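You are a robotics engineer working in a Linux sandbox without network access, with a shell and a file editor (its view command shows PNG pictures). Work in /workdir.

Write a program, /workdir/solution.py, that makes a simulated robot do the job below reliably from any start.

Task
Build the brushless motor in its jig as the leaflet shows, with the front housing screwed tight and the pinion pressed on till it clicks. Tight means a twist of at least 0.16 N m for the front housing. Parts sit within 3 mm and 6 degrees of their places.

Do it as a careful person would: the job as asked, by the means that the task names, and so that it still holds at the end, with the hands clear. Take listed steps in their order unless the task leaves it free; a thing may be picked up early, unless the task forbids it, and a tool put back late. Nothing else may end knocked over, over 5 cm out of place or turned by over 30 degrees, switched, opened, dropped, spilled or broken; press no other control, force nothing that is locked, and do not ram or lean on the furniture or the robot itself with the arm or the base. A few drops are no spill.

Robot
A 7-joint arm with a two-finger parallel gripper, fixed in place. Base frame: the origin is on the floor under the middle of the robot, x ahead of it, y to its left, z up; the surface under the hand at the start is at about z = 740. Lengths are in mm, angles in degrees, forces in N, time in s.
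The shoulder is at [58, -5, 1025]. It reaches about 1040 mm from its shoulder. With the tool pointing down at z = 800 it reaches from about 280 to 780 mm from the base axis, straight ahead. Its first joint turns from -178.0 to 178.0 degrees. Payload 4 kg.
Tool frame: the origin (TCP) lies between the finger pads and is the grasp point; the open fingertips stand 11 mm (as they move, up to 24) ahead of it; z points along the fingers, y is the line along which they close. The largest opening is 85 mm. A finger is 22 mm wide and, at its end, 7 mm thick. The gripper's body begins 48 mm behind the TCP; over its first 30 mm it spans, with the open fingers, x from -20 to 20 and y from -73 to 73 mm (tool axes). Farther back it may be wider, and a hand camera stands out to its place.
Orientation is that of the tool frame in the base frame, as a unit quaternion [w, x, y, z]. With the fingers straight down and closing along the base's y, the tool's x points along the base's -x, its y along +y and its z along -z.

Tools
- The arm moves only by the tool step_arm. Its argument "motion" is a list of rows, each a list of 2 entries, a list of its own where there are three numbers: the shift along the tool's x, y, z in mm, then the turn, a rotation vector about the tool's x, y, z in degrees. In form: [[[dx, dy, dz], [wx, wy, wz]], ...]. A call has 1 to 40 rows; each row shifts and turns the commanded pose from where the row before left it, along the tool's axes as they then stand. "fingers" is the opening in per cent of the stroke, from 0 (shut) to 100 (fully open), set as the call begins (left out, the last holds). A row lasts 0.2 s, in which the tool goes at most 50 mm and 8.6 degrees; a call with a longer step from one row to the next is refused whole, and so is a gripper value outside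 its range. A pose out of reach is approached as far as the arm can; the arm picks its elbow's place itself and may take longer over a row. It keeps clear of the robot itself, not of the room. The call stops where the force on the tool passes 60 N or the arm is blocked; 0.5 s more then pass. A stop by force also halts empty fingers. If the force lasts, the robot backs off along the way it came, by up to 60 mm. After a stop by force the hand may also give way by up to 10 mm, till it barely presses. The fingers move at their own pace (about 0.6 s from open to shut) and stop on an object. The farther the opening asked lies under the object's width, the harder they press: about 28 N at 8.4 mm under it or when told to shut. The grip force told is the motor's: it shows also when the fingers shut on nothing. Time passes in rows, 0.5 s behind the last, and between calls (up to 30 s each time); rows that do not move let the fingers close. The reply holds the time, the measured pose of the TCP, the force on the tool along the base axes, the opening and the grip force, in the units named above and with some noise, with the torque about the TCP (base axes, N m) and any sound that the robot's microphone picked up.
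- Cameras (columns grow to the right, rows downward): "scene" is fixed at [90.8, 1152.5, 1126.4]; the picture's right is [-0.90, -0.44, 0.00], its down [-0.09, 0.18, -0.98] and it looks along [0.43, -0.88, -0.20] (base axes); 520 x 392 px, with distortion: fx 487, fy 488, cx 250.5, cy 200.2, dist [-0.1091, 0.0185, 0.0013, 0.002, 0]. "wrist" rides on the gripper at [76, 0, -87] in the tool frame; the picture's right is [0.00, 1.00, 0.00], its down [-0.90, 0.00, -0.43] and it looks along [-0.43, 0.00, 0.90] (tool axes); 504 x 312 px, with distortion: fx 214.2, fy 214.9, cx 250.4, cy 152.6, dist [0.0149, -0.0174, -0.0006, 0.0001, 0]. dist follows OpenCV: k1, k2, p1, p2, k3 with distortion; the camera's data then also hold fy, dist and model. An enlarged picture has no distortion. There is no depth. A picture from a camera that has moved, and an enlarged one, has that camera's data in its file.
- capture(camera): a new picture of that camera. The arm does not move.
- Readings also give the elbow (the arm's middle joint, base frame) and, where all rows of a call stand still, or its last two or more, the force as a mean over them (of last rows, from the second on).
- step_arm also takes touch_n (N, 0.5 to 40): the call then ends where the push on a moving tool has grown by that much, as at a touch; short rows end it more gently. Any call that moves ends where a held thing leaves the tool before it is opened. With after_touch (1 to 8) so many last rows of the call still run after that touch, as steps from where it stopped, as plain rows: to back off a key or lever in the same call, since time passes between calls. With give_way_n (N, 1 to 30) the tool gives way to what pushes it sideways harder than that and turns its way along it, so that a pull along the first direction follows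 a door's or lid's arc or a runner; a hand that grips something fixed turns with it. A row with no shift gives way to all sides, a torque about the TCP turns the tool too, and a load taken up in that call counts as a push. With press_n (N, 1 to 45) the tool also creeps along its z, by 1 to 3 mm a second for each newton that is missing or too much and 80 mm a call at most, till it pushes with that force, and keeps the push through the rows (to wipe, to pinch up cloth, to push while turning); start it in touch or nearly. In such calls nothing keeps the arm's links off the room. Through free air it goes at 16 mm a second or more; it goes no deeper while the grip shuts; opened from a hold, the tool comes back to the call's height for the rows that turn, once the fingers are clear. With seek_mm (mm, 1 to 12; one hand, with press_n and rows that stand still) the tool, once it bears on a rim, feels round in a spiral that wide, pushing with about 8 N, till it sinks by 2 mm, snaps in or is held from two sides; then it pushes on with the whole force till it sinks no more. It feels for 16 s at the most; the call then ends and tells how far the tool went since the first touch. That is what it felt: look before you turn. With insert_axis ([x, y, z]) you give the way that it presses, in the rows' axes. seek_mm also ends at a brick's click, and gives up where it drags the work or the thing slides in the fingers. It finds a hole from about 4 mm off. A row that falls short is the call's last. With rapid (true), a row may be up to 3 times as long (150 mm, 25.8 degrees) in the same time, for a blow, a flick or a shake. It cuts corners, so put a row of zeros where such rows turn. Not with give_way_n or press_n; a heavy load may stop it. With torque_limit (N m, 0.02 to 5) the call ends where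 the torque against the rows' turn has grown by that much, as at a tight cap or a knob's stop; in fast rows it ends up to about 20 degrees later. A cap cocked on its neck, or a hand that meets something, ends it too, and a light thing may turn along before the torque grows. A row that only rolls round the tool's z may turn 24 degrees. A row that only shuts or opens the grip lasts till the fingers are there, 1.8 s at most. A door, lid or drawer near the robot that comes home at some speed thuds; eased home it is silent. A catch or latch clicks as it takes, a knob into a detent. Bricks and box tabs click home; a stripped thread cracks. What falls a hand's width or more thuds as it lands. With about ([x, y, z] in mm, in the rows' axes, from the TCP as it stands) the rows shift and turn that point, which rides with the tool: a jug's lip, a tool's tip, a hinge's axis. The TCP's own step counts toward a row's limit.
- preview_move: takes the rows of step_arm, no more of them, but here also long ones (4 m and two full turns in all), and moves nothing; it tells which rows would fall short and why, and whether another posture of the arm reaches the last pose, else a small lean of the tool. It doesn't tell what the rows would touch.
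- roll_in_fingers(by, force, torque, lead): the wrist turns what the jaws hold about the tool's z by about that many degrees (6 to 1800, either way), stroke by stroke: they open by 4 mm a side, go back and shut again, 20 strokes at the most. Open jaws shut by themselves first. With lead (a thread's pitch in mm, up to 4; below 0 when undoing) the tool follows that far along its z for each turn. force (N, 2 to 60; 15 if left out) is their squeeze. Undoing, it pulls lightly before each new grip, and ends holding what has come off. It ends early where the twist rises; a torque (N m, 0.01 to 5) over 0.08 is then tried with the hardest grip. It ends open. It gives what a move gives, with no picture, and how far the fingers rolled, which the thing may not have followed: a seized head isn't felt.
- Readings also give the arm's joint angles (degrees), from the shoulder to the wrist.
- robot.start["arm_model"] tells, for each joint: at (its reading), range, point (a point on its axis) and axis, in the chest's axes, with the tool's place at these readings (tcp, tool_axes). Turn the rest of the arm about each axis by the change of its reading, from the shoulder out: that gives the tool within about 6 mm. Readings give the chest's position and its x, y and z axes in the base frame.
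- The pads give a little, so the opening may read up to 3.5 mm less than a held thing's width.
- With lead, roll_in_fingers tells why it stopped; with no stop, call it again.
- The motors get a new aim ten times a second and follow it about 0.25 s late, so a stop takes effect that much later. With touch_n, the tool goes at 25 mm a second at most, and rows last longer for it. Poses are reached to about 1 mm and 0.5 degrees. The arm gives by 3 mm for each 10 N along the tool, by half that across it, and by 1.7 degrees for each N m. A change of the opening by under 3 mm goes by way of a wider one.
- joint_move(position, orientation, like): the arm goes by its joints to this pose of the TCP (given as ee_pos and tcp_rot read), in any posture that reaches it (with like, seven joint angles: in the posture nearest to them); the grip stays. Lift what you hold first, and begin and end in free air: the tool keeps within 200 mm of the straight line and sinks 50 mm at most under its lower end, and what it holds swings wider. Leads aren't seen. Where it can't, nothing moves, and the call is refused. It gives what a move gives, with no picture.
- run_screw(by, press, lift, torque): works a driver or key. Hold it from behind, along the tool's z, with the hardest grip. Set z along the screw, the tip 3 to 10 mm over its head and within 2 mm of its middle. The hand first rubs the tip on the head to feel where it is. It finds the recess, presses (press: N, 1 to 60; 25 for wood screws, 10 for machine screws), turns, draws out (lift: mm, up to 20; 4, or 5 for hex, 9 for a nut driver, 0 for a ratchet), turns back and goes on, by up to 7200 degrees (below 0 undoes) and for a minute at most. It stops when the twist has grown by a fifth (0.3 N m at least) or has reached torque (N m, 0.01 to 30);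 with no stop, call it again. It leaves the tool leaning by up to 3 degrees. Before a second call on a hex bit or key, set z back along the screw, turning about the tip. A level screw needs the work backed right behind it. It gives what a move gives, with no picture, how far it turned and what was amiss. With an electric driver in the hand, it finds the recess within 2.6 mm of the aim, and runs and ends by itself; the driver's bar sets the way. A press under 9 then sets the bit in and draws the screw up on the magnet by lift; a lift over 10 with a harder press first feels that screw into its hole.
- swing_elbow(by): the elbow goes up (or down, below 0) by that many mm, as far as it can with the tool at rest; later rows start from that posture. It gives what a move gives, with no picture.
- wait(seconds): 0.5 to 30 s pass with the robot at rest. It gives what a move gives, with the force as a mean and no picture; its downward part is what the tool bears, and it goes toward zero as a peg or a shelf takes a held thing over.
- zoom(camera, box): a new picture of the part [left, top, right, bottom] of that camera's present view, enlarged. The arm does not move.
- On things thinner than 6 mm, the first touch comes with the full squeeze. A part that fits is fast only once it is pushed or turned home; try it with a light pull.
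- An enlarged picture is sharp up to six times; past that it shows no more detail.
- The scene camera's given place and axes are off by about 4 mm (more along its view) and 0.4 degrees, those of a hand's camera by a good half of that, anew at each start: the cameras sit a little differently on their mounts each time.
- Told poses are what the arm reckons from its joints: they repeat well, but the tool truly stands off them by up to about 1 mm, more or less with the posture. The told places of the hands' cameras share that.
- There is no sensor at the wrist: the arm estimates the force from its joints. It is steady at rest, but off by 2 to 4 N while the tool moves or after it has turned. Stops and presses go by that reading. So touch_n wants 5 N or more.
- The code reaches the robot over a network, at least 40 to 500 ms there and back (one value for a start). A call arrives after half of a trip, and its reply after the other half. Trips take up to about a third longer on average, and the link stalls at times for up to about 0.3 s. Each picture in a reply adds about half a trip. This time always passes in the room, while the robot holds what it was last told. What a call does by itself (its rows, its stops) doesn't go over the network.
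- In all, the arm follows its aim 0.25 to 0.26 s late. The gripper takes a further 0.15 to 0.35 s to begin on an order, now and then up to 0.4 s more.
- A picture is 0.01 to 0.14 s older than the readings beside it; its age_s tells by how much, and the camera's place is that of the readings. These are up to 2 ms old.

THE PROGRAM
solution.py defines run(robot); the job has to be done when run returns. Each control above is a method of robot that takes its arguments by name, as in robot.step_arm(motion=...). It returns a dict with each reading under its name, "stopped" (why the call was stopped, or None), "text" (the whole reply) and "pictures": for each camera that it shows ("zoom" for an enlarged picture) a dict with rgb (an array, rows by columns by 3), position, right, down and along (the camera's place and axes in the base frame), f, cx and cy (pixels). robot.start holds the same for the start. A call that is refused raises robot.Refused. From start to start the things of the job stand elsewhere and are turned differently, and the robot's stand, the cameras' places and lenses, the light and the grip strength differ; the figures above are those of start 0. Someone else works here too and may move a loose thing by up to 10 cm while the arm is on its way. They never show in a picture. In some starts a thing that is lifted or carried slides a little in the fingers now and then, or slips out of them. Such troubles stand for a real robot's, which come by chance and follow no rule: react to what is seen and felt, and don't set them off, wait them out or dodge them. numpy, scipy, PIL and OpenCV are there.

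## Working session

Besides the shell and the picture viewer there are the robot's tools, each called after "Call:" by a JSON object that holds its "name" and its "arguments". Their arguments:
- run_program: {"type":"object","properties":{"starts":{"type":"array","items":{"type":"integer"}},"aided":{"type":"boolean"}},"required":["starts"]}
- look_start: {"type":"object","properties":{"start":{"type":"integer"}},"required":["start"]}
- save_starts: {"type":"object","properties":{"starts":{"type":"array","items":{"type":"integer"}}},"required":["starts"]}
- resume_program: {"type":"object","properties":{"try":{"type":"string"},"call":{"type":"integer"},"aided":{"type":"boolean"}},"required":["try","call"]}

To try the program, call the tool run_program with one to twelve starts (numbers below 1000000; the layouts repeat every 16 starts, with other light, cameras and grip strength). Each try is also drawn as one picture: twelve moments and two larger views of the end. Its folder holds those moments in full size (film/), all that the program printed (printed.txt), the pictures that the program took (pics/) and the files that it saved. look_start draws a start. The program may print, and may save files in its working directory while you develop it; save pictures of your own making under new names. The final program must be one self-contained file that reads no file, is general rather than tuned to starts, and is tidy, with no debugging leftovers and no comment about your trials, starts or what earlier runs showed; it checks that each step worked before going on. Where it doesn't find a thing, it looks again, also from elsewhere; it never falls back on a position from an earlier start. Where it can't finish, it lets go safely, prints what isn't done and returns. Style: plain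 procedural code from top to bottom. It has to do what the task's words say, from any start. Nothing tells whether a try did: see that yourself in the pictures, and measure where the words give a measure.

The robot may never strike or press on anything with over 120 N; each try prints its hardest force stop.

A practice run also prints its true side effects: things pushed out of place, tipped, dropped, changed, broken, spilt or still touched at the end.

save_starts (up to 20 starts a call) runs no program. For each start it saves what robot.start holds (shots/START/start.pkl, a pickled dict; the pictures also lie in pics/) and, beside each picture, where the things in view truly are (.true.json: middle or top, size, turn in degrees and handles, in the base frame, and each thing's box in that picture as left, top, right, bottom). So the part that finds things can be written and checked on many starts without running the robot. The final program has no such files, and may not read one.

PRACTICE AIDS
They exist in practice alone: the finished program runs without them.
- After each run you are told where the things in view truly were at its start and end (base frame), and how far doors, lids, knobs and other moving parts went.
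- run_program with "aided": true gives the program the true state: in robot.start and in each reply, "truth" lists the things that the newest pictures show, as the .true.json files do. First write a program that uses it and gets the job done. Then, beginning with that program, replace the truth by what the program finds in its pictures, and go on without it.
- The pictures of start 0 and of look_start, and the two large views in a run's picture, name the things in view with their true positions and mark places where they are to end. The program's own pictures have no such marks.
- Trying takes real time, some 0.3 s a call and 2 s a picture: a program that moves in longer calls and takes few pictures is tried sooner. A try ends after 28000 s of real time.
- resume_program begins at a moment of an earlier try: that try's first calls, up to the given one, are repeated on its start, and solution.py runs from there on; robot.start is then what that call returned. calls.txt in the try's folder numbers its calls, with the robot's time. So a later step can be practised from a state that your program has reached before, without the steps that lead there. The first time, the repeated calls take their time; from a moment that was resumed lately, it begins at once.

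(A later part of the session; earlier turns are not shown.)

```bash
cd /workdir; ls -R runs/002_start1; cat runs/002_start1/calls.txt; cat > mont.py <<'EOF'
import sys,cv2,numpy as np
def mont(files,out,cols=3,scale=1):
    ims=[cv2.imread(f) if isinstance(f,str) else f for f in files]
    h=max(i.shape[0] for i in ims);w=max(i.shape[1] for i in ims)
    ims=[cv2.copyMakeBorder(i,0,h-i.shape[0],0,w-i.shape[1],0) for i in ims]
    while len(ims)%cols: ims.append(np.zeros_like(ims[0]))
    m=np.vstack([np.hstack(ims[i:i+cols]) for i in range(0,len(ims),cols)])
    if scale!=1: m=cv2.resize(m,None,fx=scale,fy=scale,interpolation=cv2.INTER_AREA if scale<1 else cv2.INTER_CUBIC)
    cv2.imwrite(out,m)
if __name__=='__main__':
    mont(sys.argv[4:],sys.argv[1],int(sys.argv[2]),float(sys.argv[3]))
EOF
python3 mont.py pics/a.png 3 1 runs/002_start1/pics/*.png; python3 -c "
import cv2;i=cv2.imread('/workdir/pics/a.png');cv2.imwrite('/workdir/pics/a.png',i[::-1,::-1])"
```

```text
runs/002_start1:
calls.txt
film
film.png
pics
printed.txt
solution.py

runs/002_start1/film:
00_0s.png
01_0s.png
02_0s.png
03_5s.png
04_5s.png
05_5s.png
06_5s.png
07_5s.png
08_5s.png
09_5s.png
10_5s.png
11_5s.png

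runs/002_start1/pics:
000_scene.json
000_scene.png
000_wrist.json
000_wrist.png
002_wrist.json
002_wrist.png
003_zoom.json
003_zoom.png
004_zoom.json
004_zoom.png
005_zoom.json
005_zoom.png
006_zoom.json
006_zoom.png
007_zoom.json
007_zoom.png
008_zoom.json
008_zoom.png
1 2.7 s step_arm
2 2.9 s capture
3 3.3 s zoom
4 3.7 s zoom
5 4.1 s zoom
6 4.5 s zoom
7 4.8 s zoom
8 5.2 s zoom
```

View /workdir/pics/a.png

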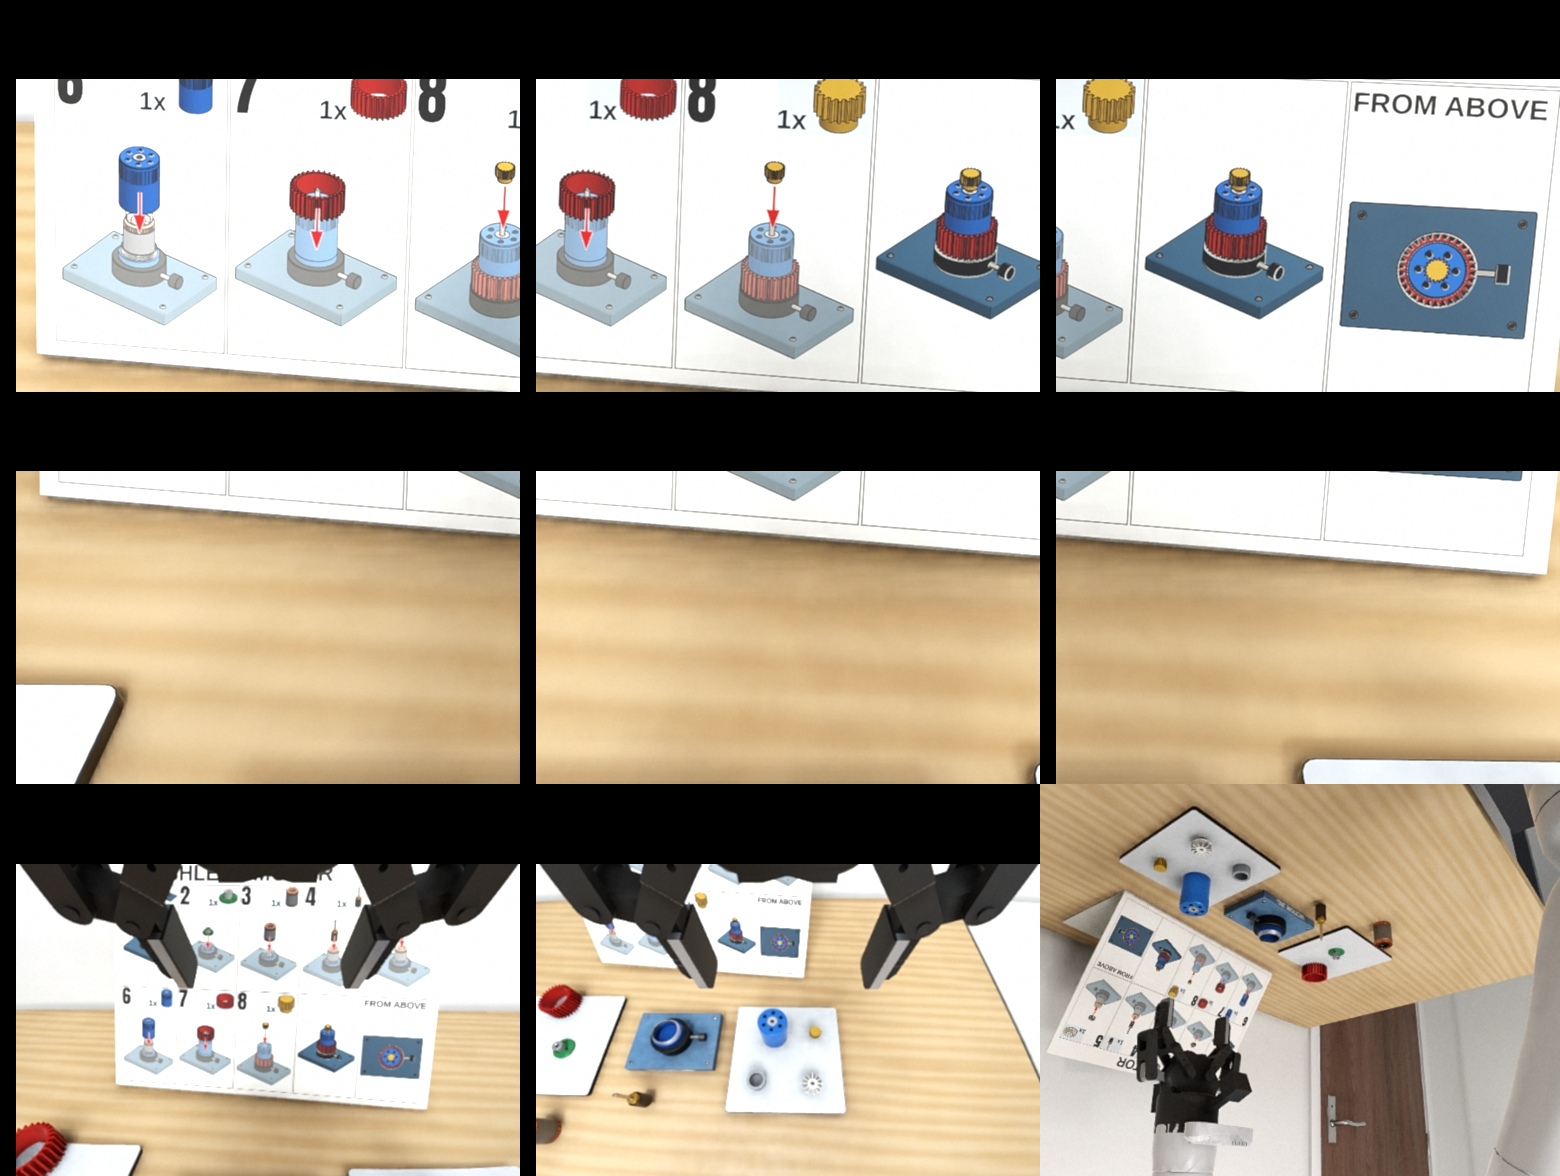

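```bash
cd /workdir; cat > lib0.py <<'EOF'
import numpy as np, cv2, pickle
from scipy.spatial.transform import Rotation as Rot
def pose(r):
    q=r['tcp_rot']; return np.array(r['ee_pos'],float), Rot.from_quat([q[1],q[2],q[3],q[0]]).as_matrix()
def rows(p0,R0,p1,R1,v=45,w=8):
    rv=Rot.from_matrix(R0.T@R1).as_rotvec()
    n=int(max(1,np.ceil(np.linalg.norm(p1-p0)/v),np.ceil(np.degrees(np.linalg.norm(rv))/w)))
    out=[];R=R0
    for i in range(n):
        out.append([list(map(float,R.T@(p1-p0)/n)),list(map(float,np.degrees(rv)/n))]); R=R@Rot.from_rotvec(rv/n).as_matrix()
    return out
DOWN=np.diag([-1.,1,-1])
def rz(a): return Rot.from_euler('z',a,degrees=True).as_matrix()
def ry(a): return Rot.from_euler('y',a,degrees=True).as_matrix()
def rx(a): return Rot.from_euler('x',a,degrees=True).as_matrix()
CAM=np.array([76,0,-87.]); CA=np.array([-0.43,0,0.903]); CD=np.array([-.903,0,-.43]);CR=np.array([0,1.,0])
class S: pass
def go(robot,p,R,**k):
    S.r=robot.step_arm(motion=rows(*pose(S.r),np.array(p,float),R),**k); print('go',np.round(p,1),S.r['ee_pos'],S.r['tcp_rot'],S.r['contact_force'],S.r['stopped']); return S.r
def zoomat(robot,P,half):
    p,R=pose(S.r); c=p+R@CAM; d=np.array(P)-c
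    z=d@(R@CA); u=250.4+214.2*(d@(R@CR))/z; v=152.6+214.2*(d@(R@CD))/z
    h=max(26,214.2*half/z); w=h*504/312
    r=robot.zoom(camera='wrist',box=[int(u-w),int(v-h),int(u+w),int(v+h)])
    return r
EOF
cat lib0.py > solution.py; cat >> solution.py <<'EOF'
def run(robot):
    S.r=robot.start
    T={t['name']:t for t in robot.start['truth']}
    print(robot.start['truth'])
    R=ry(-40)@DOWN
    go(robot,[720,153,1060],R)
    r=robot.capture(camera='wrist')
    for b in ([110,40,250,127],[180,40,320,127],[250,40,390,127],[110,100,250,187],[180,100,320,187],[250,100,390,187]):
        r=robot.zoom(camera='wrist',box=b)
    go(robot,[600,153,950],DOWN)
    for n in ['motor jig','sensor disc','stator','rotor','cooling fan','front housing','heat sink','brass pinion']:
        c=np.array(T[n]['centre']); top=T[n]['foot_top_z'][1]
        go(robot,[c[0]+60,c[1],860],DOWN)
        zoomat(robot,c,32)
        go(robot,[c[0]-10,c[1],860],ry(-20)@DOWN)
        zoomat(robot,c,40)
        go(robot,[c[0],c[1],860],DOWN)
EOF
```

```text
(no output)
```

Call:
{"name": "run_program", "arguments": {"starts": [1], "aided": true}}

```text
start 1: the program ran to its end; ended at 50 s after 49 calls; force stops 0; side effects: none; picture: runs/003_start1/film.png
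truly, at the start (base frame, mm): sensor disc middle [580.0, 360.0, 756.0], turned 16.0 degrees; stator middle [453.0, 334.0, 762.0], turned -130.0 degrees; rotor middle [499.0, 197.0, 777.0], turned -117.0 degrees; cooling fan middle [523.0, -55.0, 761.0], turned -90.0 degrees; heat sink middle [665.0, 396.0, 761.0], turned 78.0 degrees; front housing middle [606.0, 6.0, 776.0], turned -4.0 degrees; brass pinion middle [608.0, -63.0, 756.0], turned -90.0 degrees; rotor board middle [573.0, -15.0, 751.0], turned -90.0 degrees; motor jig middle [595.0, 170.0, 765.0], turned -90.0 degrees; motor leaflet middle [847.0, 153.0, 873.0], turned -95.0 degrees
truly, at the end (base frame, mm): sensor disc middle [580.0, 360.0, 756.0], turned 16.0 degrees; stator middle [453.0, 334.0, 762.0], turned -130.0 degrees; rotor middle [499.0, 197.0, 777.0], turned -117.0 degrees; cooling fan middle [523.0, -55.0, 761.0], turned -90.0 degrees; heat sink middle [665.0, 396.0, 761.0], turned 78.0 degrees; front housing middle [606.0, 6.0, 776.0], turned -4.0 degrees; brass pinion middle [608.0, -63.0, 756.0], turned -90.0 degrees; rotor board middle [573.0, -15.0, 751.0], turned -90.0 degrees; motor jig middle [595.0, 170.0, 765.0], turned -90.0 degrees; motor leaflet middle [847.0, 153.0, 873.0], turned -95.0 degrees
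 153.0, 873.0], 'size': [420.0, 193.0, 265.0], 'yaw': -95.0, 'tilt': 0, 'foot_top_z': [740.0, 1005.0]}]
go [ 720  153 1060] [719.7, 152.5, 1060.9] [0.34, 0.002, 0.94, 0.0] [-3.5, -2.1, 0.8] None
go [600 153 950] [600.4, 153.2, 949.2] [0.006, -0.001, 1.0, -0.001] [-0.7, 0.2, 1.3] None
go [655. 170. 860.] [654.5, 170.4, 859.8] [-0.003, -0.001, 1.0, 0.0] [-0.4, -1.5, 1.1] None
go [585. 170. 860.] [584.7, 169.8, 859.8] [0.174, 0.002, 0.985, 0.003] [-3.0, -1.4, 0.4] None
go [595. 170. 860.] [594.9, 170.2, 859.7] [-0.001, 0.0, 1.0, -0.003] [-1.3, 1.0, 0.7] None
go [640. 360. 860.] [625.7, 299.5, 860.0] [-0.001, 0.0, 1.0, 0.001] [-1.1, -1.3, 1.7] None
go [570. 360. 860.] [569.3, 360.2, 859.8] [0.175, -0.005, 0.985, -0.002] [-2.0, 0.1, 1.2] None
go [580. 360. 860.] [575.1, 358.7, 859.3] [0.077, 0.001, 0.997, -0.001] [-1.5, 0.9, 0.6] None
go [513. 334. 860.] [512.8, 334.5, 861.3] [0.001, -0.003, 1.0, 0.002] [0.7, 0.3, 0.4] None
go [443. 334. 860.] [443.6, 333.8, 859.4] [0.172, 0.0, 0.985, 0.0] [-1.6, 0.3, -0.9] None
go [453. 334. 860.] [451.9, 334.8, 859.5] [0.0, 0.0, 1.0, -0.002] [-0.1, 1.6, 0.6] None
go [559. 197. 860.] [560.7, 195.8, 860.3] [-0.001, -0.001, 1.0, 0.004] [-1.7, 1.0, 1.3] None
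go [489. 197. 860.] [487.6, 197.8, 859.6] [0.175, -0.001, 0.985, -0.001] [-1.9, 0.3, 1.5] None
go [499. 197. 860.] [499.5, 196.8, 859.9] [0.001, 0.002, 1.0, -0.002] [-0.7, -0.2, -1.0] None
go [583. -55. 860.] [583.0, -55.7, 859.2] [-0.003, 0.001, 1.0, 0.003] [0.3, -0.6, 0.6] None
go [513. -55. 860.] [511.7, -55.0, 860.2] [0.178, 0.0, 0.984, -0.001] [-2.5, -1.2, 1.3] None
go [523. -55. 860.] [523.7, -55.0, 859.1] [-0.003, 0.001, 1.0, -0.001] [-0.3, -0.1, -0.1] None
go [666.   6. 860.] [666.1, 6.7, 860.5] [-0.001, -0.004, 1.0, 0.0] [-1.4, 1.4, -0.2] None
go [596.   6. 860.] [595.5, 6.2, 860.2] [0.175, 0.001, 0.985, 0.0] [-1.1, -1.4, -0.5] None
go [606.   6. 860.] [606.3, 6.4, 859.4] [-0.001, 0.001, 1.0, -0.002] [0.4, -1.1, 2.0] None
go [725. 396. 860.] [679.0, 247.7, 860.3] [0.001, 0.001, 1.0, -0.001] [-0.7, 0.1, -0.8] None
go [655. 396. 860.] [671.6, 286.5, 860.5] [0.044, -0.008, 0.999, 0.001] [-1.6, 0.9, 1.3] None
go [665. 396. 860.] [671.9, 287.6, 860.6] [0.044, -0.008, 0.999, 0.001] [0.6, -1.1, 0.8] None
go [668. -63. 860.] [667.2, -62.6, 859.2] [0.0, -0.003, 1.0, 0.003] [0.0, 1.2, 0.5] None
go [598. -63. 860.] [598.0, -62.0, 860.3] [0.174, 0.002, 0.985, -0.004] [-1.2, 0.0, 0.3] None
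go [608. -63. 860.] [607.0, -63.3, 860.1] [-0.002, 0.0, 1.0, -0.001] [0.1, -1.8, 0.2] None
```

```bash
cd /workdir; ls runs/003_start1/pics/*.png; cd runs/003_start1/pics; python3 -c "
import cv2,glob,sys
sys.path.insert(0,'/workdir')
from mont import mont
f=sorted(glob.glob('*zoom.png'))
mont([cv2.imread(x)[::-1,::-1] for x in f[:6][::-1]],'/workdir/pics/a.png',3)
mont([cv2.imread(x)[::-1,::-1] for x in f[6:]],'/workdir/pics/b.png',4)
"
```

```text
runs/003_start1/pics/000_scene.png
runs/003_start1/pics/000_wrist.png
runs/003_start1/pics/002_wrist.png
runs/003_start1/pics/003_zoom.png
runs/003_start1/pics/004_zoom.png
runs/003_start1/pics/005_zoom.png
runs/003_start1/pics/006_zoom.png
runs/003_start1/pics/007_zoom.png
runs/003_start1/pics/008_zoom.png
runs/003_start1/pics/012_zoom.png
runs/003_start1/pics/014_zoom.png
runs/003_start1/pics/018_zoom.png
runs/003_start1/pics/020_zoom.png
runs/003_start1/pics/024_zoom.png
runs/003_start1/pics/026_zoom.png
runs/003_start1/pics/030_zoom.png
runs/003_start1/pics/032_zoom.png
runs/003_start1/pics/036_zoom.png
runs/003_start1/pics/038_zoom.png
runs/003_start1/pics/042_zoom.png
runs/003_start1/pics/044_zoom.png
runs/003_start1/pics/048_zoom.png
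runs/003_start1/pics/050_zoom.png
runs/003_start1/pics/054_zoom.png
runs/003_start1/pics/056_zoom.png
```

View /workdir/pics/a.png

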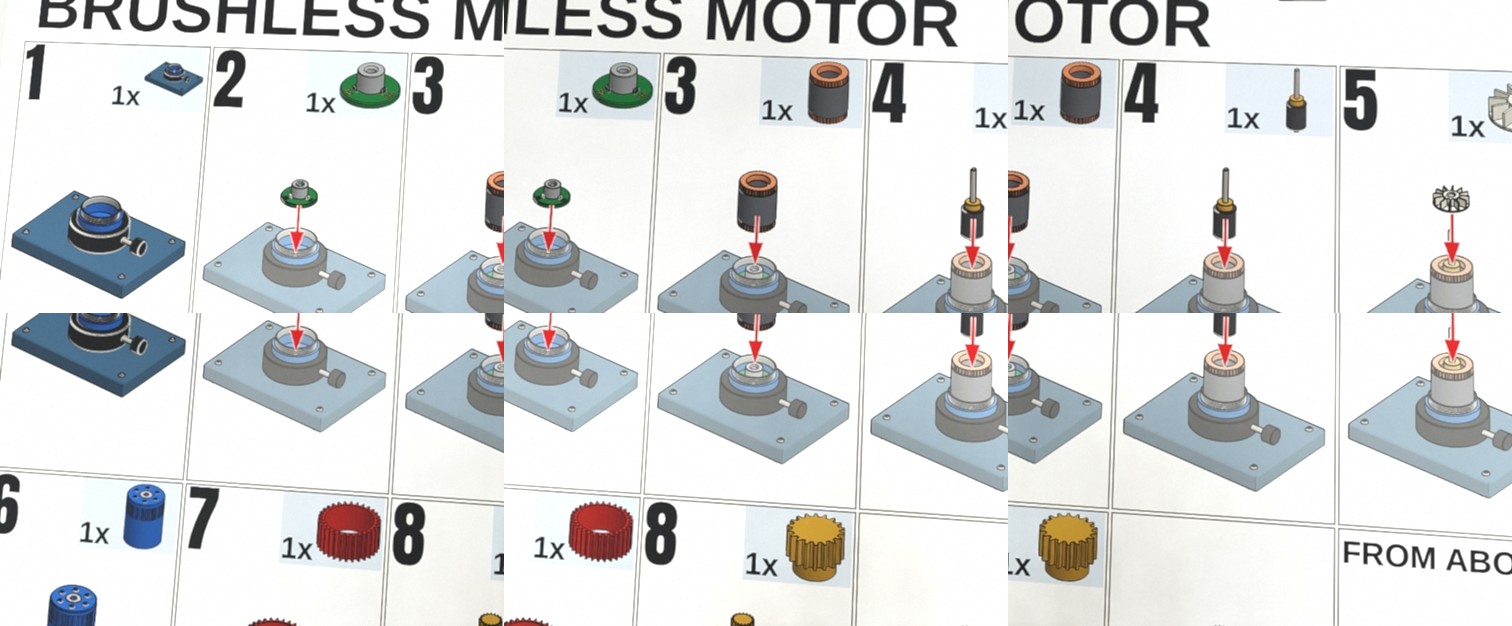

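View /workdir/pics/b.png

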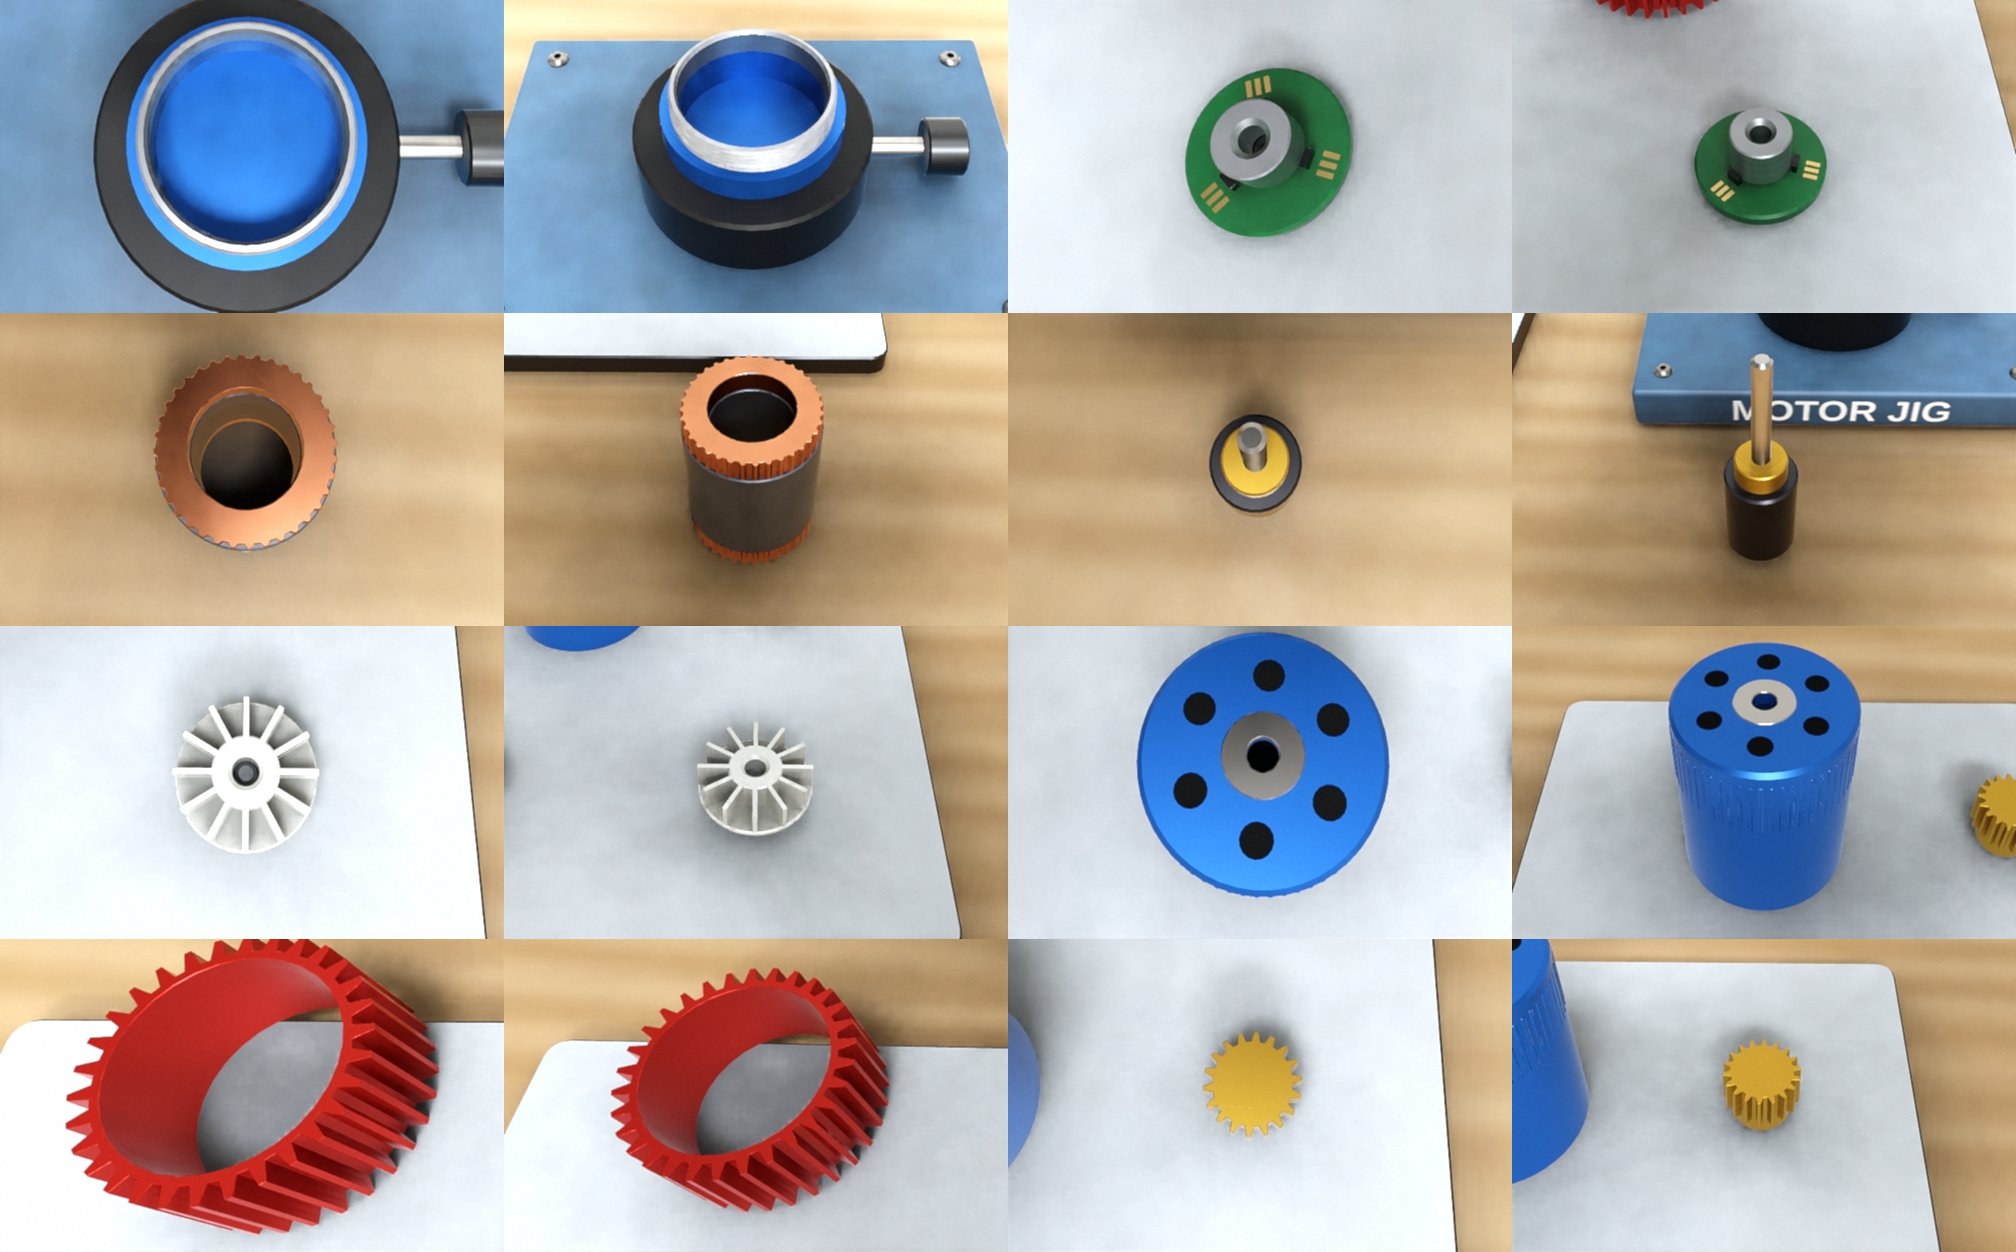

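View /workdir/pics/m_scene1.png

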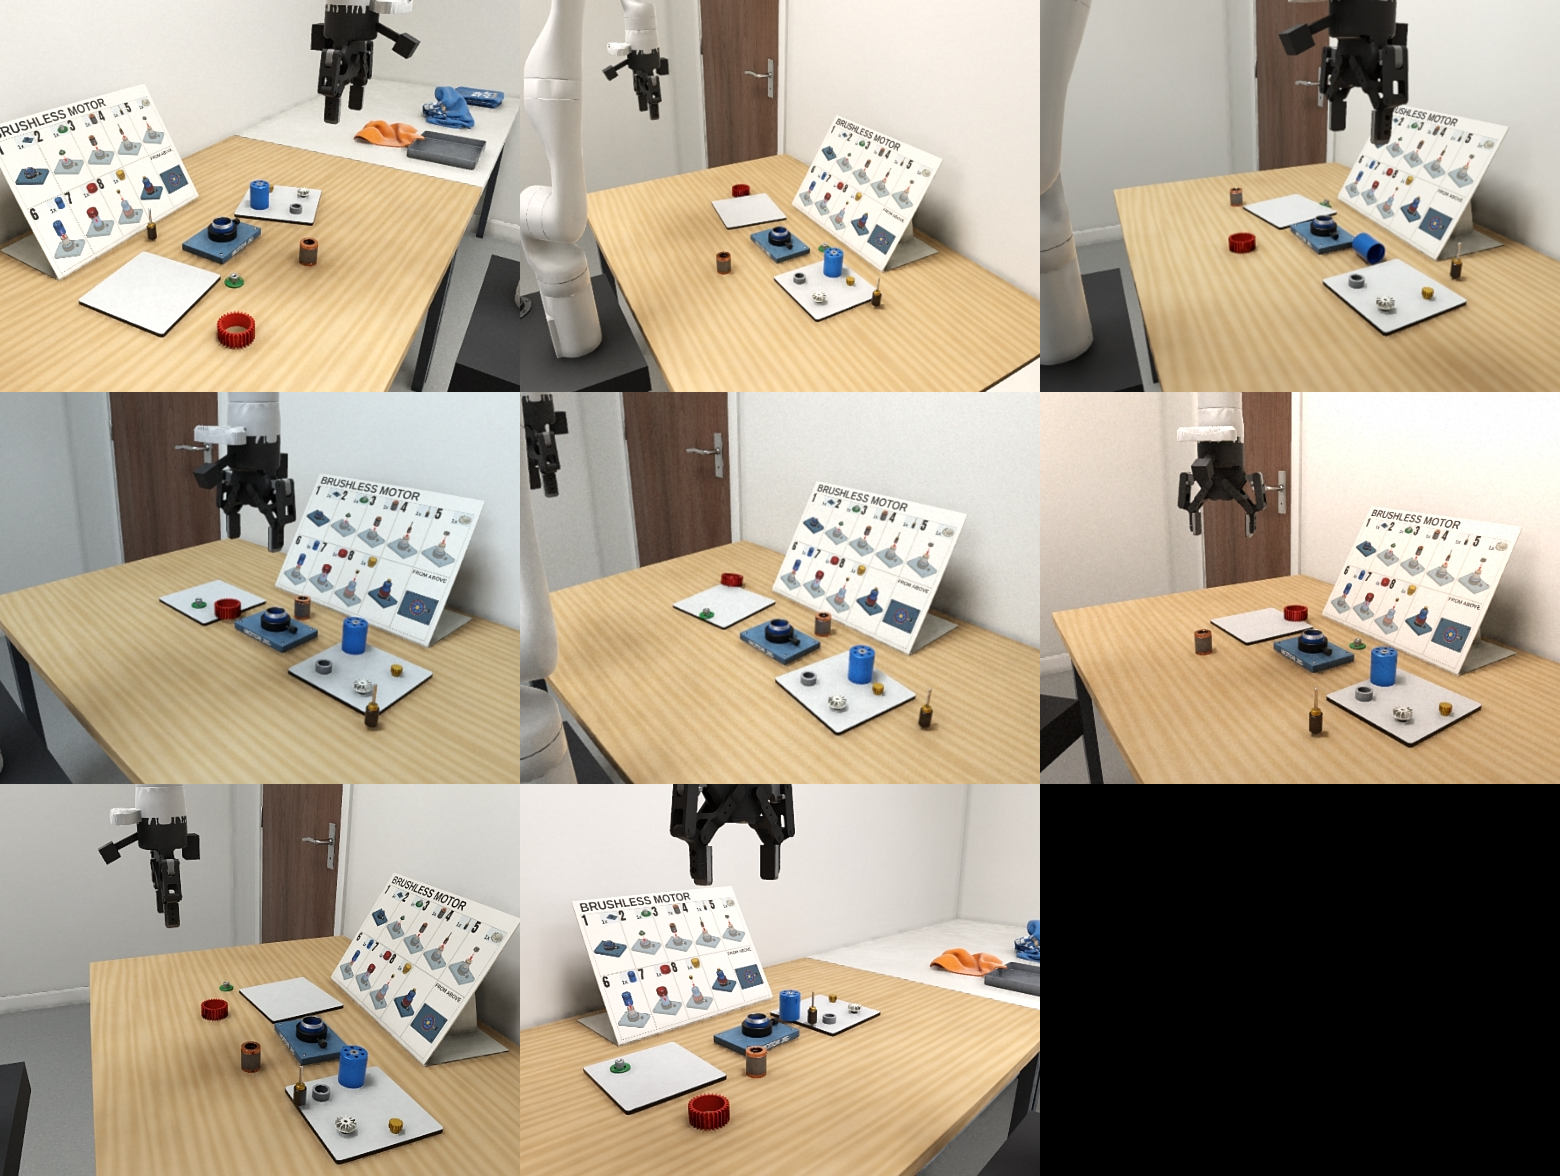

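Call:
{"name": "save_starts", "arguments": {"starts": [16,17,18,19,26,29,35,42,1003,1018]}}

```text
shots/16: start.pkl, pics/000_scene.true.json, pics/000_wrist.true.json
shots/17: start.pkl, pics/000_scene.true.json, pics/000_wrist.true.json
shots/18: start.pkl, pics/000_scene.true.json, pics/000_wrist.true.json
shots/19: start.pkl, pics/000_scene.true.json, pics/000_wrist.true.json
shots/26: start.pkl, pics/000_scene.true.json, pics/000_wrist.true.json
shots/29: start.pkl, pics/000_scene.true.json, pics/000_wrist.true.json
shots/35: start.pkl, pics/000_scene.true.json, pics/000_wrist.true.json
shots/42: start.pkl, pics/000_scene.true.json, pics/000_wrist.true.json
shots/1003: start.pkl, pics/000_scene.true.json, pics/000_wrist.true.json
shots/1018: start.pkl, pics/000_scene.true.json, pics/000_wrist.true.json
```

```bash
cd /workdir; python3 -c "
import json,pickle
for s in [16, 17, 18, 19, 26, 29, 35, 42, 1003, 1018]:
    d=pickle.load(open(f'shots/{s}/start.pkl','rb'))
    print('==',s,s%16,d['ee_pos'],d['joint angles'],d['pictures']['scene']['position'],{k:d['pictures']['wrist'][k] for k in ('f','fy','cx','cy')},d['pictures']['wrist']['rgb'].shape,d['pictures']['scene']['rgb'].shape)
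    T={}
    for c in ('scene','wrist'):
        for t in json.load(open(f'shots/{s}/pics/000_{c}.true.json'))['things']: T[t['name']]=t
    print('   ',[(n[:9],t['centre'],t['tilt']) for n,t in sorted(T.items()) if n in ('rotor','stator','front housing')])
import numpy as np
from scipy.spatial.transform import Rotation as Rot
for s in list(range(20))+[26,29,35,42]:
    d=pickle.load(open(f'shots/{s}/start.pkl','rb'));w=d['pictures']['wrist'];q=d['tcp_rot'];R=Rot.from_quat(q[1:]+q[:1]).as_matrix()
    print(s,np.round(R.T@(w['position']-d['ee_pos']),1),np.round(R.T@w['along'],3),w['f'],w['cx'],w['cy'],w['rgb'].shape,d['arm_model']['point'][0], d['pictures']['scene']['f'])
"
```

```text
== 16 0 [327.7, 320.8, 1028.7] [44.9, 16.5, -6.8, 90.4, 2.0, 73.4, 128.1] [ 278.1 -605.1 1152.2] {'f': 214.2, 'fy': 214.9, 'cx': 250.4, 'cy': 152.6} (312, 504, 3) (392, 520, 3)
    [('front hou', [711.0, -104.0, 776.0], 0), ('rotor', [545.0, 179.0, 777.0], 0), ('stator', [608.0, 102.0, 762.0], 0)]
== 17 1 [458.3, 267.9, 1026.0] [22.8, 25.6, -17.3, 78.4, 7.6, 77.1, 139.8] [ 105.1 -428.2 1191. ] {'f': 214.2, 'fy': 214.9, 'cx': 250.4, 'cy': 152.6} (312, 504, 3) (392, 520, 3)
    [('front hou', [606.0, 6.0, 776.0], 0), ('rotor', [499.0, 197.0, 777.0], 0), ('stator', [453.0, 334.0, 762.0], 0)]
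== 18 2 [538.6, -69.5, 996.9] [16.3, 29.0, 39.8, 82.9, -18.7, 74.8, -155.3] [  82.8 1273.4 1303.1] {'f': 214.2, 'fy': 214.9, 'cx': 250.4, 'cy': 152.6} (312, 504, 3) (392, 520, 3)
    [('front hou', [682.0, 40.0, 776.0], 0), ('rotor', [504.0, -23.0, 777.0], 0), ('stator', [708.0, 536.0, 762.0], 0)]
== 19 3 [449.3, 99.0, 1094.7] [-31.1, 25.1, -70.0, 82.2, 23.5, 88.8, 142.5] [  36.4  714.4 1150.6] {'f': 214.2, 'fy': 214.9, 'cx': 250.4, 'cy': 152.6} (312, 504, 3) (392, 520, 3)
    [('front hou', [628.0, -126.0, 776.0], 0), ('rotor', [444.0, -139.0, 750.0], 90), ('stator', [431.0, 241.0, 762.0], 0)]
== 26 10 [492.3, -22.3, 1044.0] [128.5, -45.6, 86.1, 87.4, 45.8, 94.6, 140.4] [ -36.   856.7 1077.5] {'f': 214.2, 'fy': 214.9, 'cx': 250.4, 'cy': 152.6} (312, 504, 3) (392, 520, 3)
    [('front hou', [632.0, 51.0, 763.0], 90), ('rotor', [730.0, -93.0, 777.0], 0), ('stator', [491.0, 471.0, 762.0], 0)]
== 29 13 [283.6, -361.8, 1036.2] [-58.5, 16.8, -0.1, 88.3, 0.0, 74.9, -121.6] [ 483.4  358.6 1112.5] {'f': 214.2, 'fy': 214.9, 'cx': 250.4, 'cy': 152.6} (312, 504, 3) (392, 520, 3)
    [('front hou', [332.0, -618.0, 776.0], 0), ('rotor', [152.0, -527.0, 777.0], 0), ('stator', [408.0, -256.0, 762.0], 0)]
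== 35 3 [469.3, -273.1, 1021.0] [-16.6, 27.4, 28.2, 77.6, -12.9, 78.1, -135.2] [ -92.   635.5 1046.8] {'f': 214.2, 'fy': 214.9, 'cx': 250.4, 'cy': 152.6} (312, 504, 3) (392, 520, 3)
    [('front hou', [628.0, -126.0, 776.0], 0), ('rotor', [444.0, -139.0, 750.0], 90), ('stator', [431.0, 241.0, 762.0], 0)]
== 42 10 [265.7, 335.5, 1089.4] [57.1, 11.2, -1.4, 85.9, 0.3, 82.9, 121.4] [ -68.5  831.1 1081.4] {'f': 214.2, 'fy': 214.9, 'cx': 250.4, 'cy': 152.6} (312, 504, 3) (392, 520, 3)
    [('front hou', [632.0, 51.0, 763.0], 90), ('rotor', [730.0, -93.0, 777.0], 0), ('stator', [491.0, 471.0, 762.0], 0)]
== 1003 11 [449.9, 93.5, 1094.6] [-31.8, 25.0, -69.8, 82.3, 23.4, 88.7, 143.4] [  -2.7 -591.  1160.5] {'f': 214.2, 'fy': 214.9, 'cx': 250.4, 'cy': 152.6} (312, 504, 3) (392, 520, 3)
    [('front hou', [699.0, -133.0, 776.0], 0), ('rotor', [541.0, -287.0, 777.0], 0), ('stator', [743.0, 38.0, 762.0], 0)]
== 1018 10 [289.9, 322.6, 1048.6] [50.9, 12.7, -4.3, 91.6, 1.0, 75.7, 124.6] [ -68.6 -471.5 1126.8] {'f': 214.2, 'fy': 214.9, 'cx': 250.4, 'cy': 152.6} (312, 504, 3) (392, 520, 3)
    [('front hou', [632.0, 50.0, 763.0], 90), ('rotor', [730.0, -93.0, 777.0], 0), ('stator', [491.0, 471.0, 762.0], 0)]
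0 [ 75.4   0.1 -86.9] [-0.429 -0.     0.903] 214.2 250.4 152.6 (312, 504, 3) [60.0, 0.0, -128.4] 487.0
1 [ 75.6   0.1 -87.2] [-0.429  0.002  0.903] 214.2 250.4 152.6 (312, 504, 3) [60.0, 0.0, -128.4] 487.0
2 [ 75.6  -0.1 -86.7] [-0.43  -0.     0.903] 214.2 250.4 152.6 (312, 504, 3) [60.0, 0.0, -128.4] 423.1
3 [ 75.7  -0.2 -86.9] [-0.431 -0.     0.902] 214.2 250.4 152.6 (312, 504, 3) [60.0, 0.0, -128.4] 487.0
4 [ 75.7   0.1 -86.7] [-0.431  0.002  0.902] 214.2 250.4 152.6 (312, 504, 3) [60.0, 0.0, -128.4] 460.1
5 [ 75.7   0.1 -87. ] [-0.43  -0.002  0.903] 214.2 250.4 152.6 (312, 504, 3) [60.0, 0.0, -128.4] 487.0
6 [ 75.5  -0.  -86.9] [-0.431 -0.     0.902] 214.2 250.4 152.6 (312, 504, 3) [60.0, 0.0, -128.4] 487.0
7 [ 75.9  -0.2 -87. ] [-0.43   0.     0.903] 214.2 250.4 152.6 (312, 504, 3) [60.0, 0.0, -128.4] 473.9
8 [ 75.8   0.4 -87.1] [-0.431  0.001  0.902] 214.2 250.4 152.6 (312, 504, 3) [60.0, 0.0, -128.4] 478.6
9 [ 76.    0.1 -86.9] [-0.43   0.     0.903] 214.2 250.4 152.6 (312, 504, 3) [60.0, 0.0, -128.4] 487.0
10 [ 75.5   0.  -87.1] [-0.431  0.     0.902] 214.2 250.4 152.6 (312, 504, 3) [60.0, 0.0, -128.4] 432.3
11 [ 75.9  -0.2 -87. ] [-0.431  0.     0.903] 214.2 250.4 152.6 (312, 504, 3) [60.0, 0.0, -128.4] 487.0
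12 [ 75.9  -0.1 -86.9] [-0.431  0.002  0.903] 214.2 250.4 152.6 (312, 504, 3) [60.0, 0.0, -128.4] 485.0
13 [ 75.6   0.4 -87. ] [-0.43  -0.001  0.903] 214.2 250.4 152.6 (312, 504, 3) [60.0, 0.0, -128.4] 487.0
14 [ 75.7  -0.4 -87. ] [-0.43   0.004  0.903] 214.2 250.4 152.6 (312, 504, 3) [60.0, 0.0, -128.4] 477.8
15 [ 75.6   0.  -86.7] [-0.43  -0.     0.903] 214.2 250.4 152.6 (312, 504, 3) [60.0, 0.0, -128.4] 487.0
16 [ 75.4   0.3 -87.1] [-0.43   0.     0.903] 214.2 250.4 152.6 (312, 504, 3) [60.0, 0.0, -128.4] 483.7
17 [ 75.8   0.3 -87.1] [-0.431  0.     0.903] 214.2 250.4 152.6 (312, 504, 3) [60.0, 0.0, -128.4] 487.0
18 [ 75.5  -0.2 -87.3] [-0.429  0.001  0.903] 214.2 250.4 152.6 (312, 504, 3) [60.0, 0.0, -128.4] 487.0
19 [ 76.1  -0.1 -87. ] [-0.429 -0.001  0.903] 214.2 250.4 152.6 (312, 504, 3) [60.0, 0.0, -128.4] 450.6
26 [ 75.9  -0.3 -86.8] [-0.431  0.002  0.902] 214.2 250.4 152.6 (312, 504, 3) [60.0, 0.0, -128.4] 487.0
29 [ 76.    0.1 -86.8] [-0.43   0.     0.903] 214.2 250.4 152.6 (312, 504, 3) [60.0, 0.0, -128.4] 439.6
35 [ 75.7  -0.  -86.8] [-0.431 -0.     0.902] 214.2 250.4 152.6 (312, 504, 3) [60.0, 0.0, -128.4] 442.7
42 [ 76.    0.5 -87. ] [-0.428 -0.002  0.904] 214.2 250.4 152.6 (312, 504, 3) [60.0, 0.0, -128.4] 487.0
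```

```bash
cd /workdir; cat lib0.py > solution.py; cat >> solution.py <<'EOF'
def zs(robot,P,half):
    c=robot.start['pictures']['scene']; d=np.array(P)-c['position']; z=d@c['along']
    u=c['cx']+c['f']*(d@c['right'])/z; v=c['cy']+c['f']*(d@c['down'])/z
    h=max(33,c['f']*half/z); w=h*520/392
    return robot.zoom(camera='scene',box=[int(u-w),int(v-h),int(u+w),int(v+h)])
def run(robot):
    S.r=robot.start
    T={t['name']:t for t in robot.start['truth']}
    for n in ['rotor','motor jig','cooling fan','brass pinion']: zs(robot,T[n]['centre'],40)
    go(robot,[500,0,900],DOWN)
    print(S.r.keys())
    Z=[[0,0,0],[0,0,0]]
    def st(m,**k):
        r=robot.step_arm(motion=m,**k); c=None
        print(m[0],len(m),k,r['time_s'],r['ee_pos'],r['tcp_rot'],r['contact_force'],r['grip_width'],r['stopped']); S.r=r
    for i in range(3): st([Z])
    st([Z]*5)
    for d in (0.3,0.3,0.3,0.3,-0.3,-0.3,-0.3,-0.3,1,-1,5,-5,30,-30):
        st([[[d,0,0],[0,0,0]]])
    for d in (0.3,0.3,0.3,0.3,-0.3,-0.3,-0.3,-0.3,1,-1,5,-5,30,-30):
        st([[[0,d,0],[0,0,0]]])
    for d in (10,10,10,-30):
        st([[[0,0,d],[0,0,0]]])
    zs(robot,[500,0,980],130)
    go(robot,[500,0,900],rz(-60)@DOWN)
    zs(robot,[500,0,980],130)
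    go(robot,[500,0,900],rz(-120)@DOWN)
    zs(robot,[500,0,980],130)
    for f in (100,50,20,0):
        st([Z]*4,fingers=f)
        zs(robot,[500,0,930],70)
        robot.capture(camera='wrist')
    print(S.r['text'])
    r=robot.preview_move(motion=[[[-400,0,0],[0,0,0]]]); print(r)
EOF
```

```text
(no output)
```

Call:
{"name": "run_program", "arguments": {"starts": [1], "aided": true}}

```text
start 1: the program ran to its end; ended at 54 s after 59 calls; force stops 0; side effects: none; picture: runs/005_start1/film.png
truly, at the start (base frame, mm): sensor disc middle [580.0, 360.0, 756.0], turned 16.0 degrees; stator middle [453.0, 334.0, 762.0], turned -130.0 degrees; rotor middle [499.0, 197.0, 777.0], turned -117.0 degrees; cooling fan middle [523.0, -55.0, 761.0], turned -90.0 degrees; heat sink middle [665.0, 396.0, 761.0], turned 78.0 degrees; front housing middle [606.0, 6.0, 776.0], turned -4.0 degrees; brass pinion middle [608.0, -63.0, 756.0], turned -90.0 degrees; rotor board middle [573.0, -15.0, 751.0], turned -90.0 degrees; motor jig middle [595.0, 170.0, 765.0], turned -90.0 degrees; motor leaflet middle [847.0, 153.0, 873.0], turned -95.0 degrees
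truly, at the end (base frame, mm): sensor disc middle [580.0, 360.0, 756.0], turned 16.0 degrees; stator middle [453.0, 334.0, 762.0], turned -130.0 degrees; rotor middle [499.0, 197.0, 777.0], turned -117.0 degrees; cooling fan middle [523.0, -55.0, 761.0], turned -90.0 degrees; heat sink middle [665.0, 396.0, 761.0], turned 78.0 degrees; front housing middle [606.0, 6.0, 776.0], turned -4.0 degrees; brass pinion middle [608.0, -63.0, 756.0], turned -90.0 degrees; rotor board middle [573.0, -15.0, 751.0], turned -90.0 degrees; motor jig middle [595.0, 170.0, 765.0], turned -90.0 degrees; motor leaflet middle [847.0, 153.0, 873.0], turned -95.0 degrees; stator board middle [595.0, 380.0, 744.0], turned -90.0 degrees
0.002, 0.519, 0.855, -0.001]
contact_force: [-0.8, 2.2, 0.4]
mean force: [-0.99, 1.98, 0.26]
moment: [-0.13, 0.04, -0.16]
grip_width: 0.0
finger_force: 23.4
joint angles: [40.0, 83.0, 119.7, 101.8, -75.5, 117.4, -175.4]
elbow: [390.0, 258.1, 1071.2]
joints allow a turn about the tool's z of: [0.0, -360.0]
chest position: [0.1, 0.0, 1024.9]
chest axes: [[1.0, 0.0, 0.0], [0.0, 1.0, 0.0], [0.0, 0.0, 1.0]]
{'stopped': None, 'text': 'would fall short: row 1 (row 1: joint 6, 7 at its end (1 is at the shoulder); short by 230.0 mm and 0.0 degrees; no clear posture reaches the last pose from here; it does with the tool turned by [-5.0, -14.0, 0.0] degrees about the base axes)', 'would fall short': 'row 1 (row 1: joint 6, 7 at its end (1 is at the shoulder); short by 230.0 mm and 0.0 degrees; no clear posture reaches the last pose from here; it does with the tool turned by [-5.0, -14.0, 0.0] degrees about the base axes)', 'truth': [{'name': 'sensor disc', 'centre': [580.0, 360.0, 756.0], 'size': [35.0, 35.0, 16.0], 'yaw': 16.0, 'tilt': 0, 'foot_top_z': [748.0, 764.0]},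 {'name': 'stator', 'centre': [453.0, 334.0, 762.0], 'size': [35.0, 35.0, 44.0], 'yaw': -130.0, 'tilt': 0, 'foot_top_z': [740.0, 784.0]}, {'name': 'rotor', 'centre': [499.0, 197.0, 777.0], 'size': [20.0, 20.0, 74.0], 'yaw': -117.0, 'tilt': 0, 'foot_top_z': [740.0, 814.0]}, {'name': 'cooling fan', 'centre': [523.0, -55.0, 761.0], 'size': [30.0, 29.0, 9.0], 'yaw': -90.0, 'tilt': 0, 'foot_top_z': [757.0, 766.0]}, {'name': 'heat sink', 'centre': [665.0, 396.0, 761.0], 'size': [58.0, 58.0, 26.0], 'yaw': 78.0, 'tilt': 0, 'foot_top_z': [748.0, 774.0]}, {'name': 'front housing', 'centre': [606.0, 6.0, 776.0], 'size': [45.0, 45.0, 56.0], 'yaw': -4.0, 'tilt': 0, 'foot_top_z': [748.0, 804.0]}, {'name': 'brass pinion', 'centre': [608.0, -63.0, 756.0], 'size': [20.0, 20.0, 16.0], 'yaw': -90.0, 'tilt': 0, 'foot_top_z': [748.0, 764.0]}, {'name': 'rotor board', 'centre': [573.0, -15.0, 751.0], 'size': [180.0, 180.0, 23.0], 'yaw': -90.0, 'tilt': 0, 'foot_top_z': [740.0, 763.0]}, {'name': 'motor jig', 'centre': [595.0, 170.0, 765.0], 'size': [140.0, 100.0, 51.0], 'yaw': -90.0, 'tilt': 0, 'foot_top_z': [740.0, 791.0]}, {'name': 'motor leaflet', 'centre': [847.0, 153.0, 873.0], 'size': [420.0, 193.0, 265.0], 'yaw': -95.0, 'tilt': 0, 'foot_top_z': [740.0, 1005.0]}, {'name': 'stator board', 'centre': [595.0, 380.0, 744.0], 'size': [180.0, 180.0, 8.0], 'yaw': -90.0, 'tilt': 0, 'foot_top_z': [740.0, 748.0]}], 'pictures': {}}
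```

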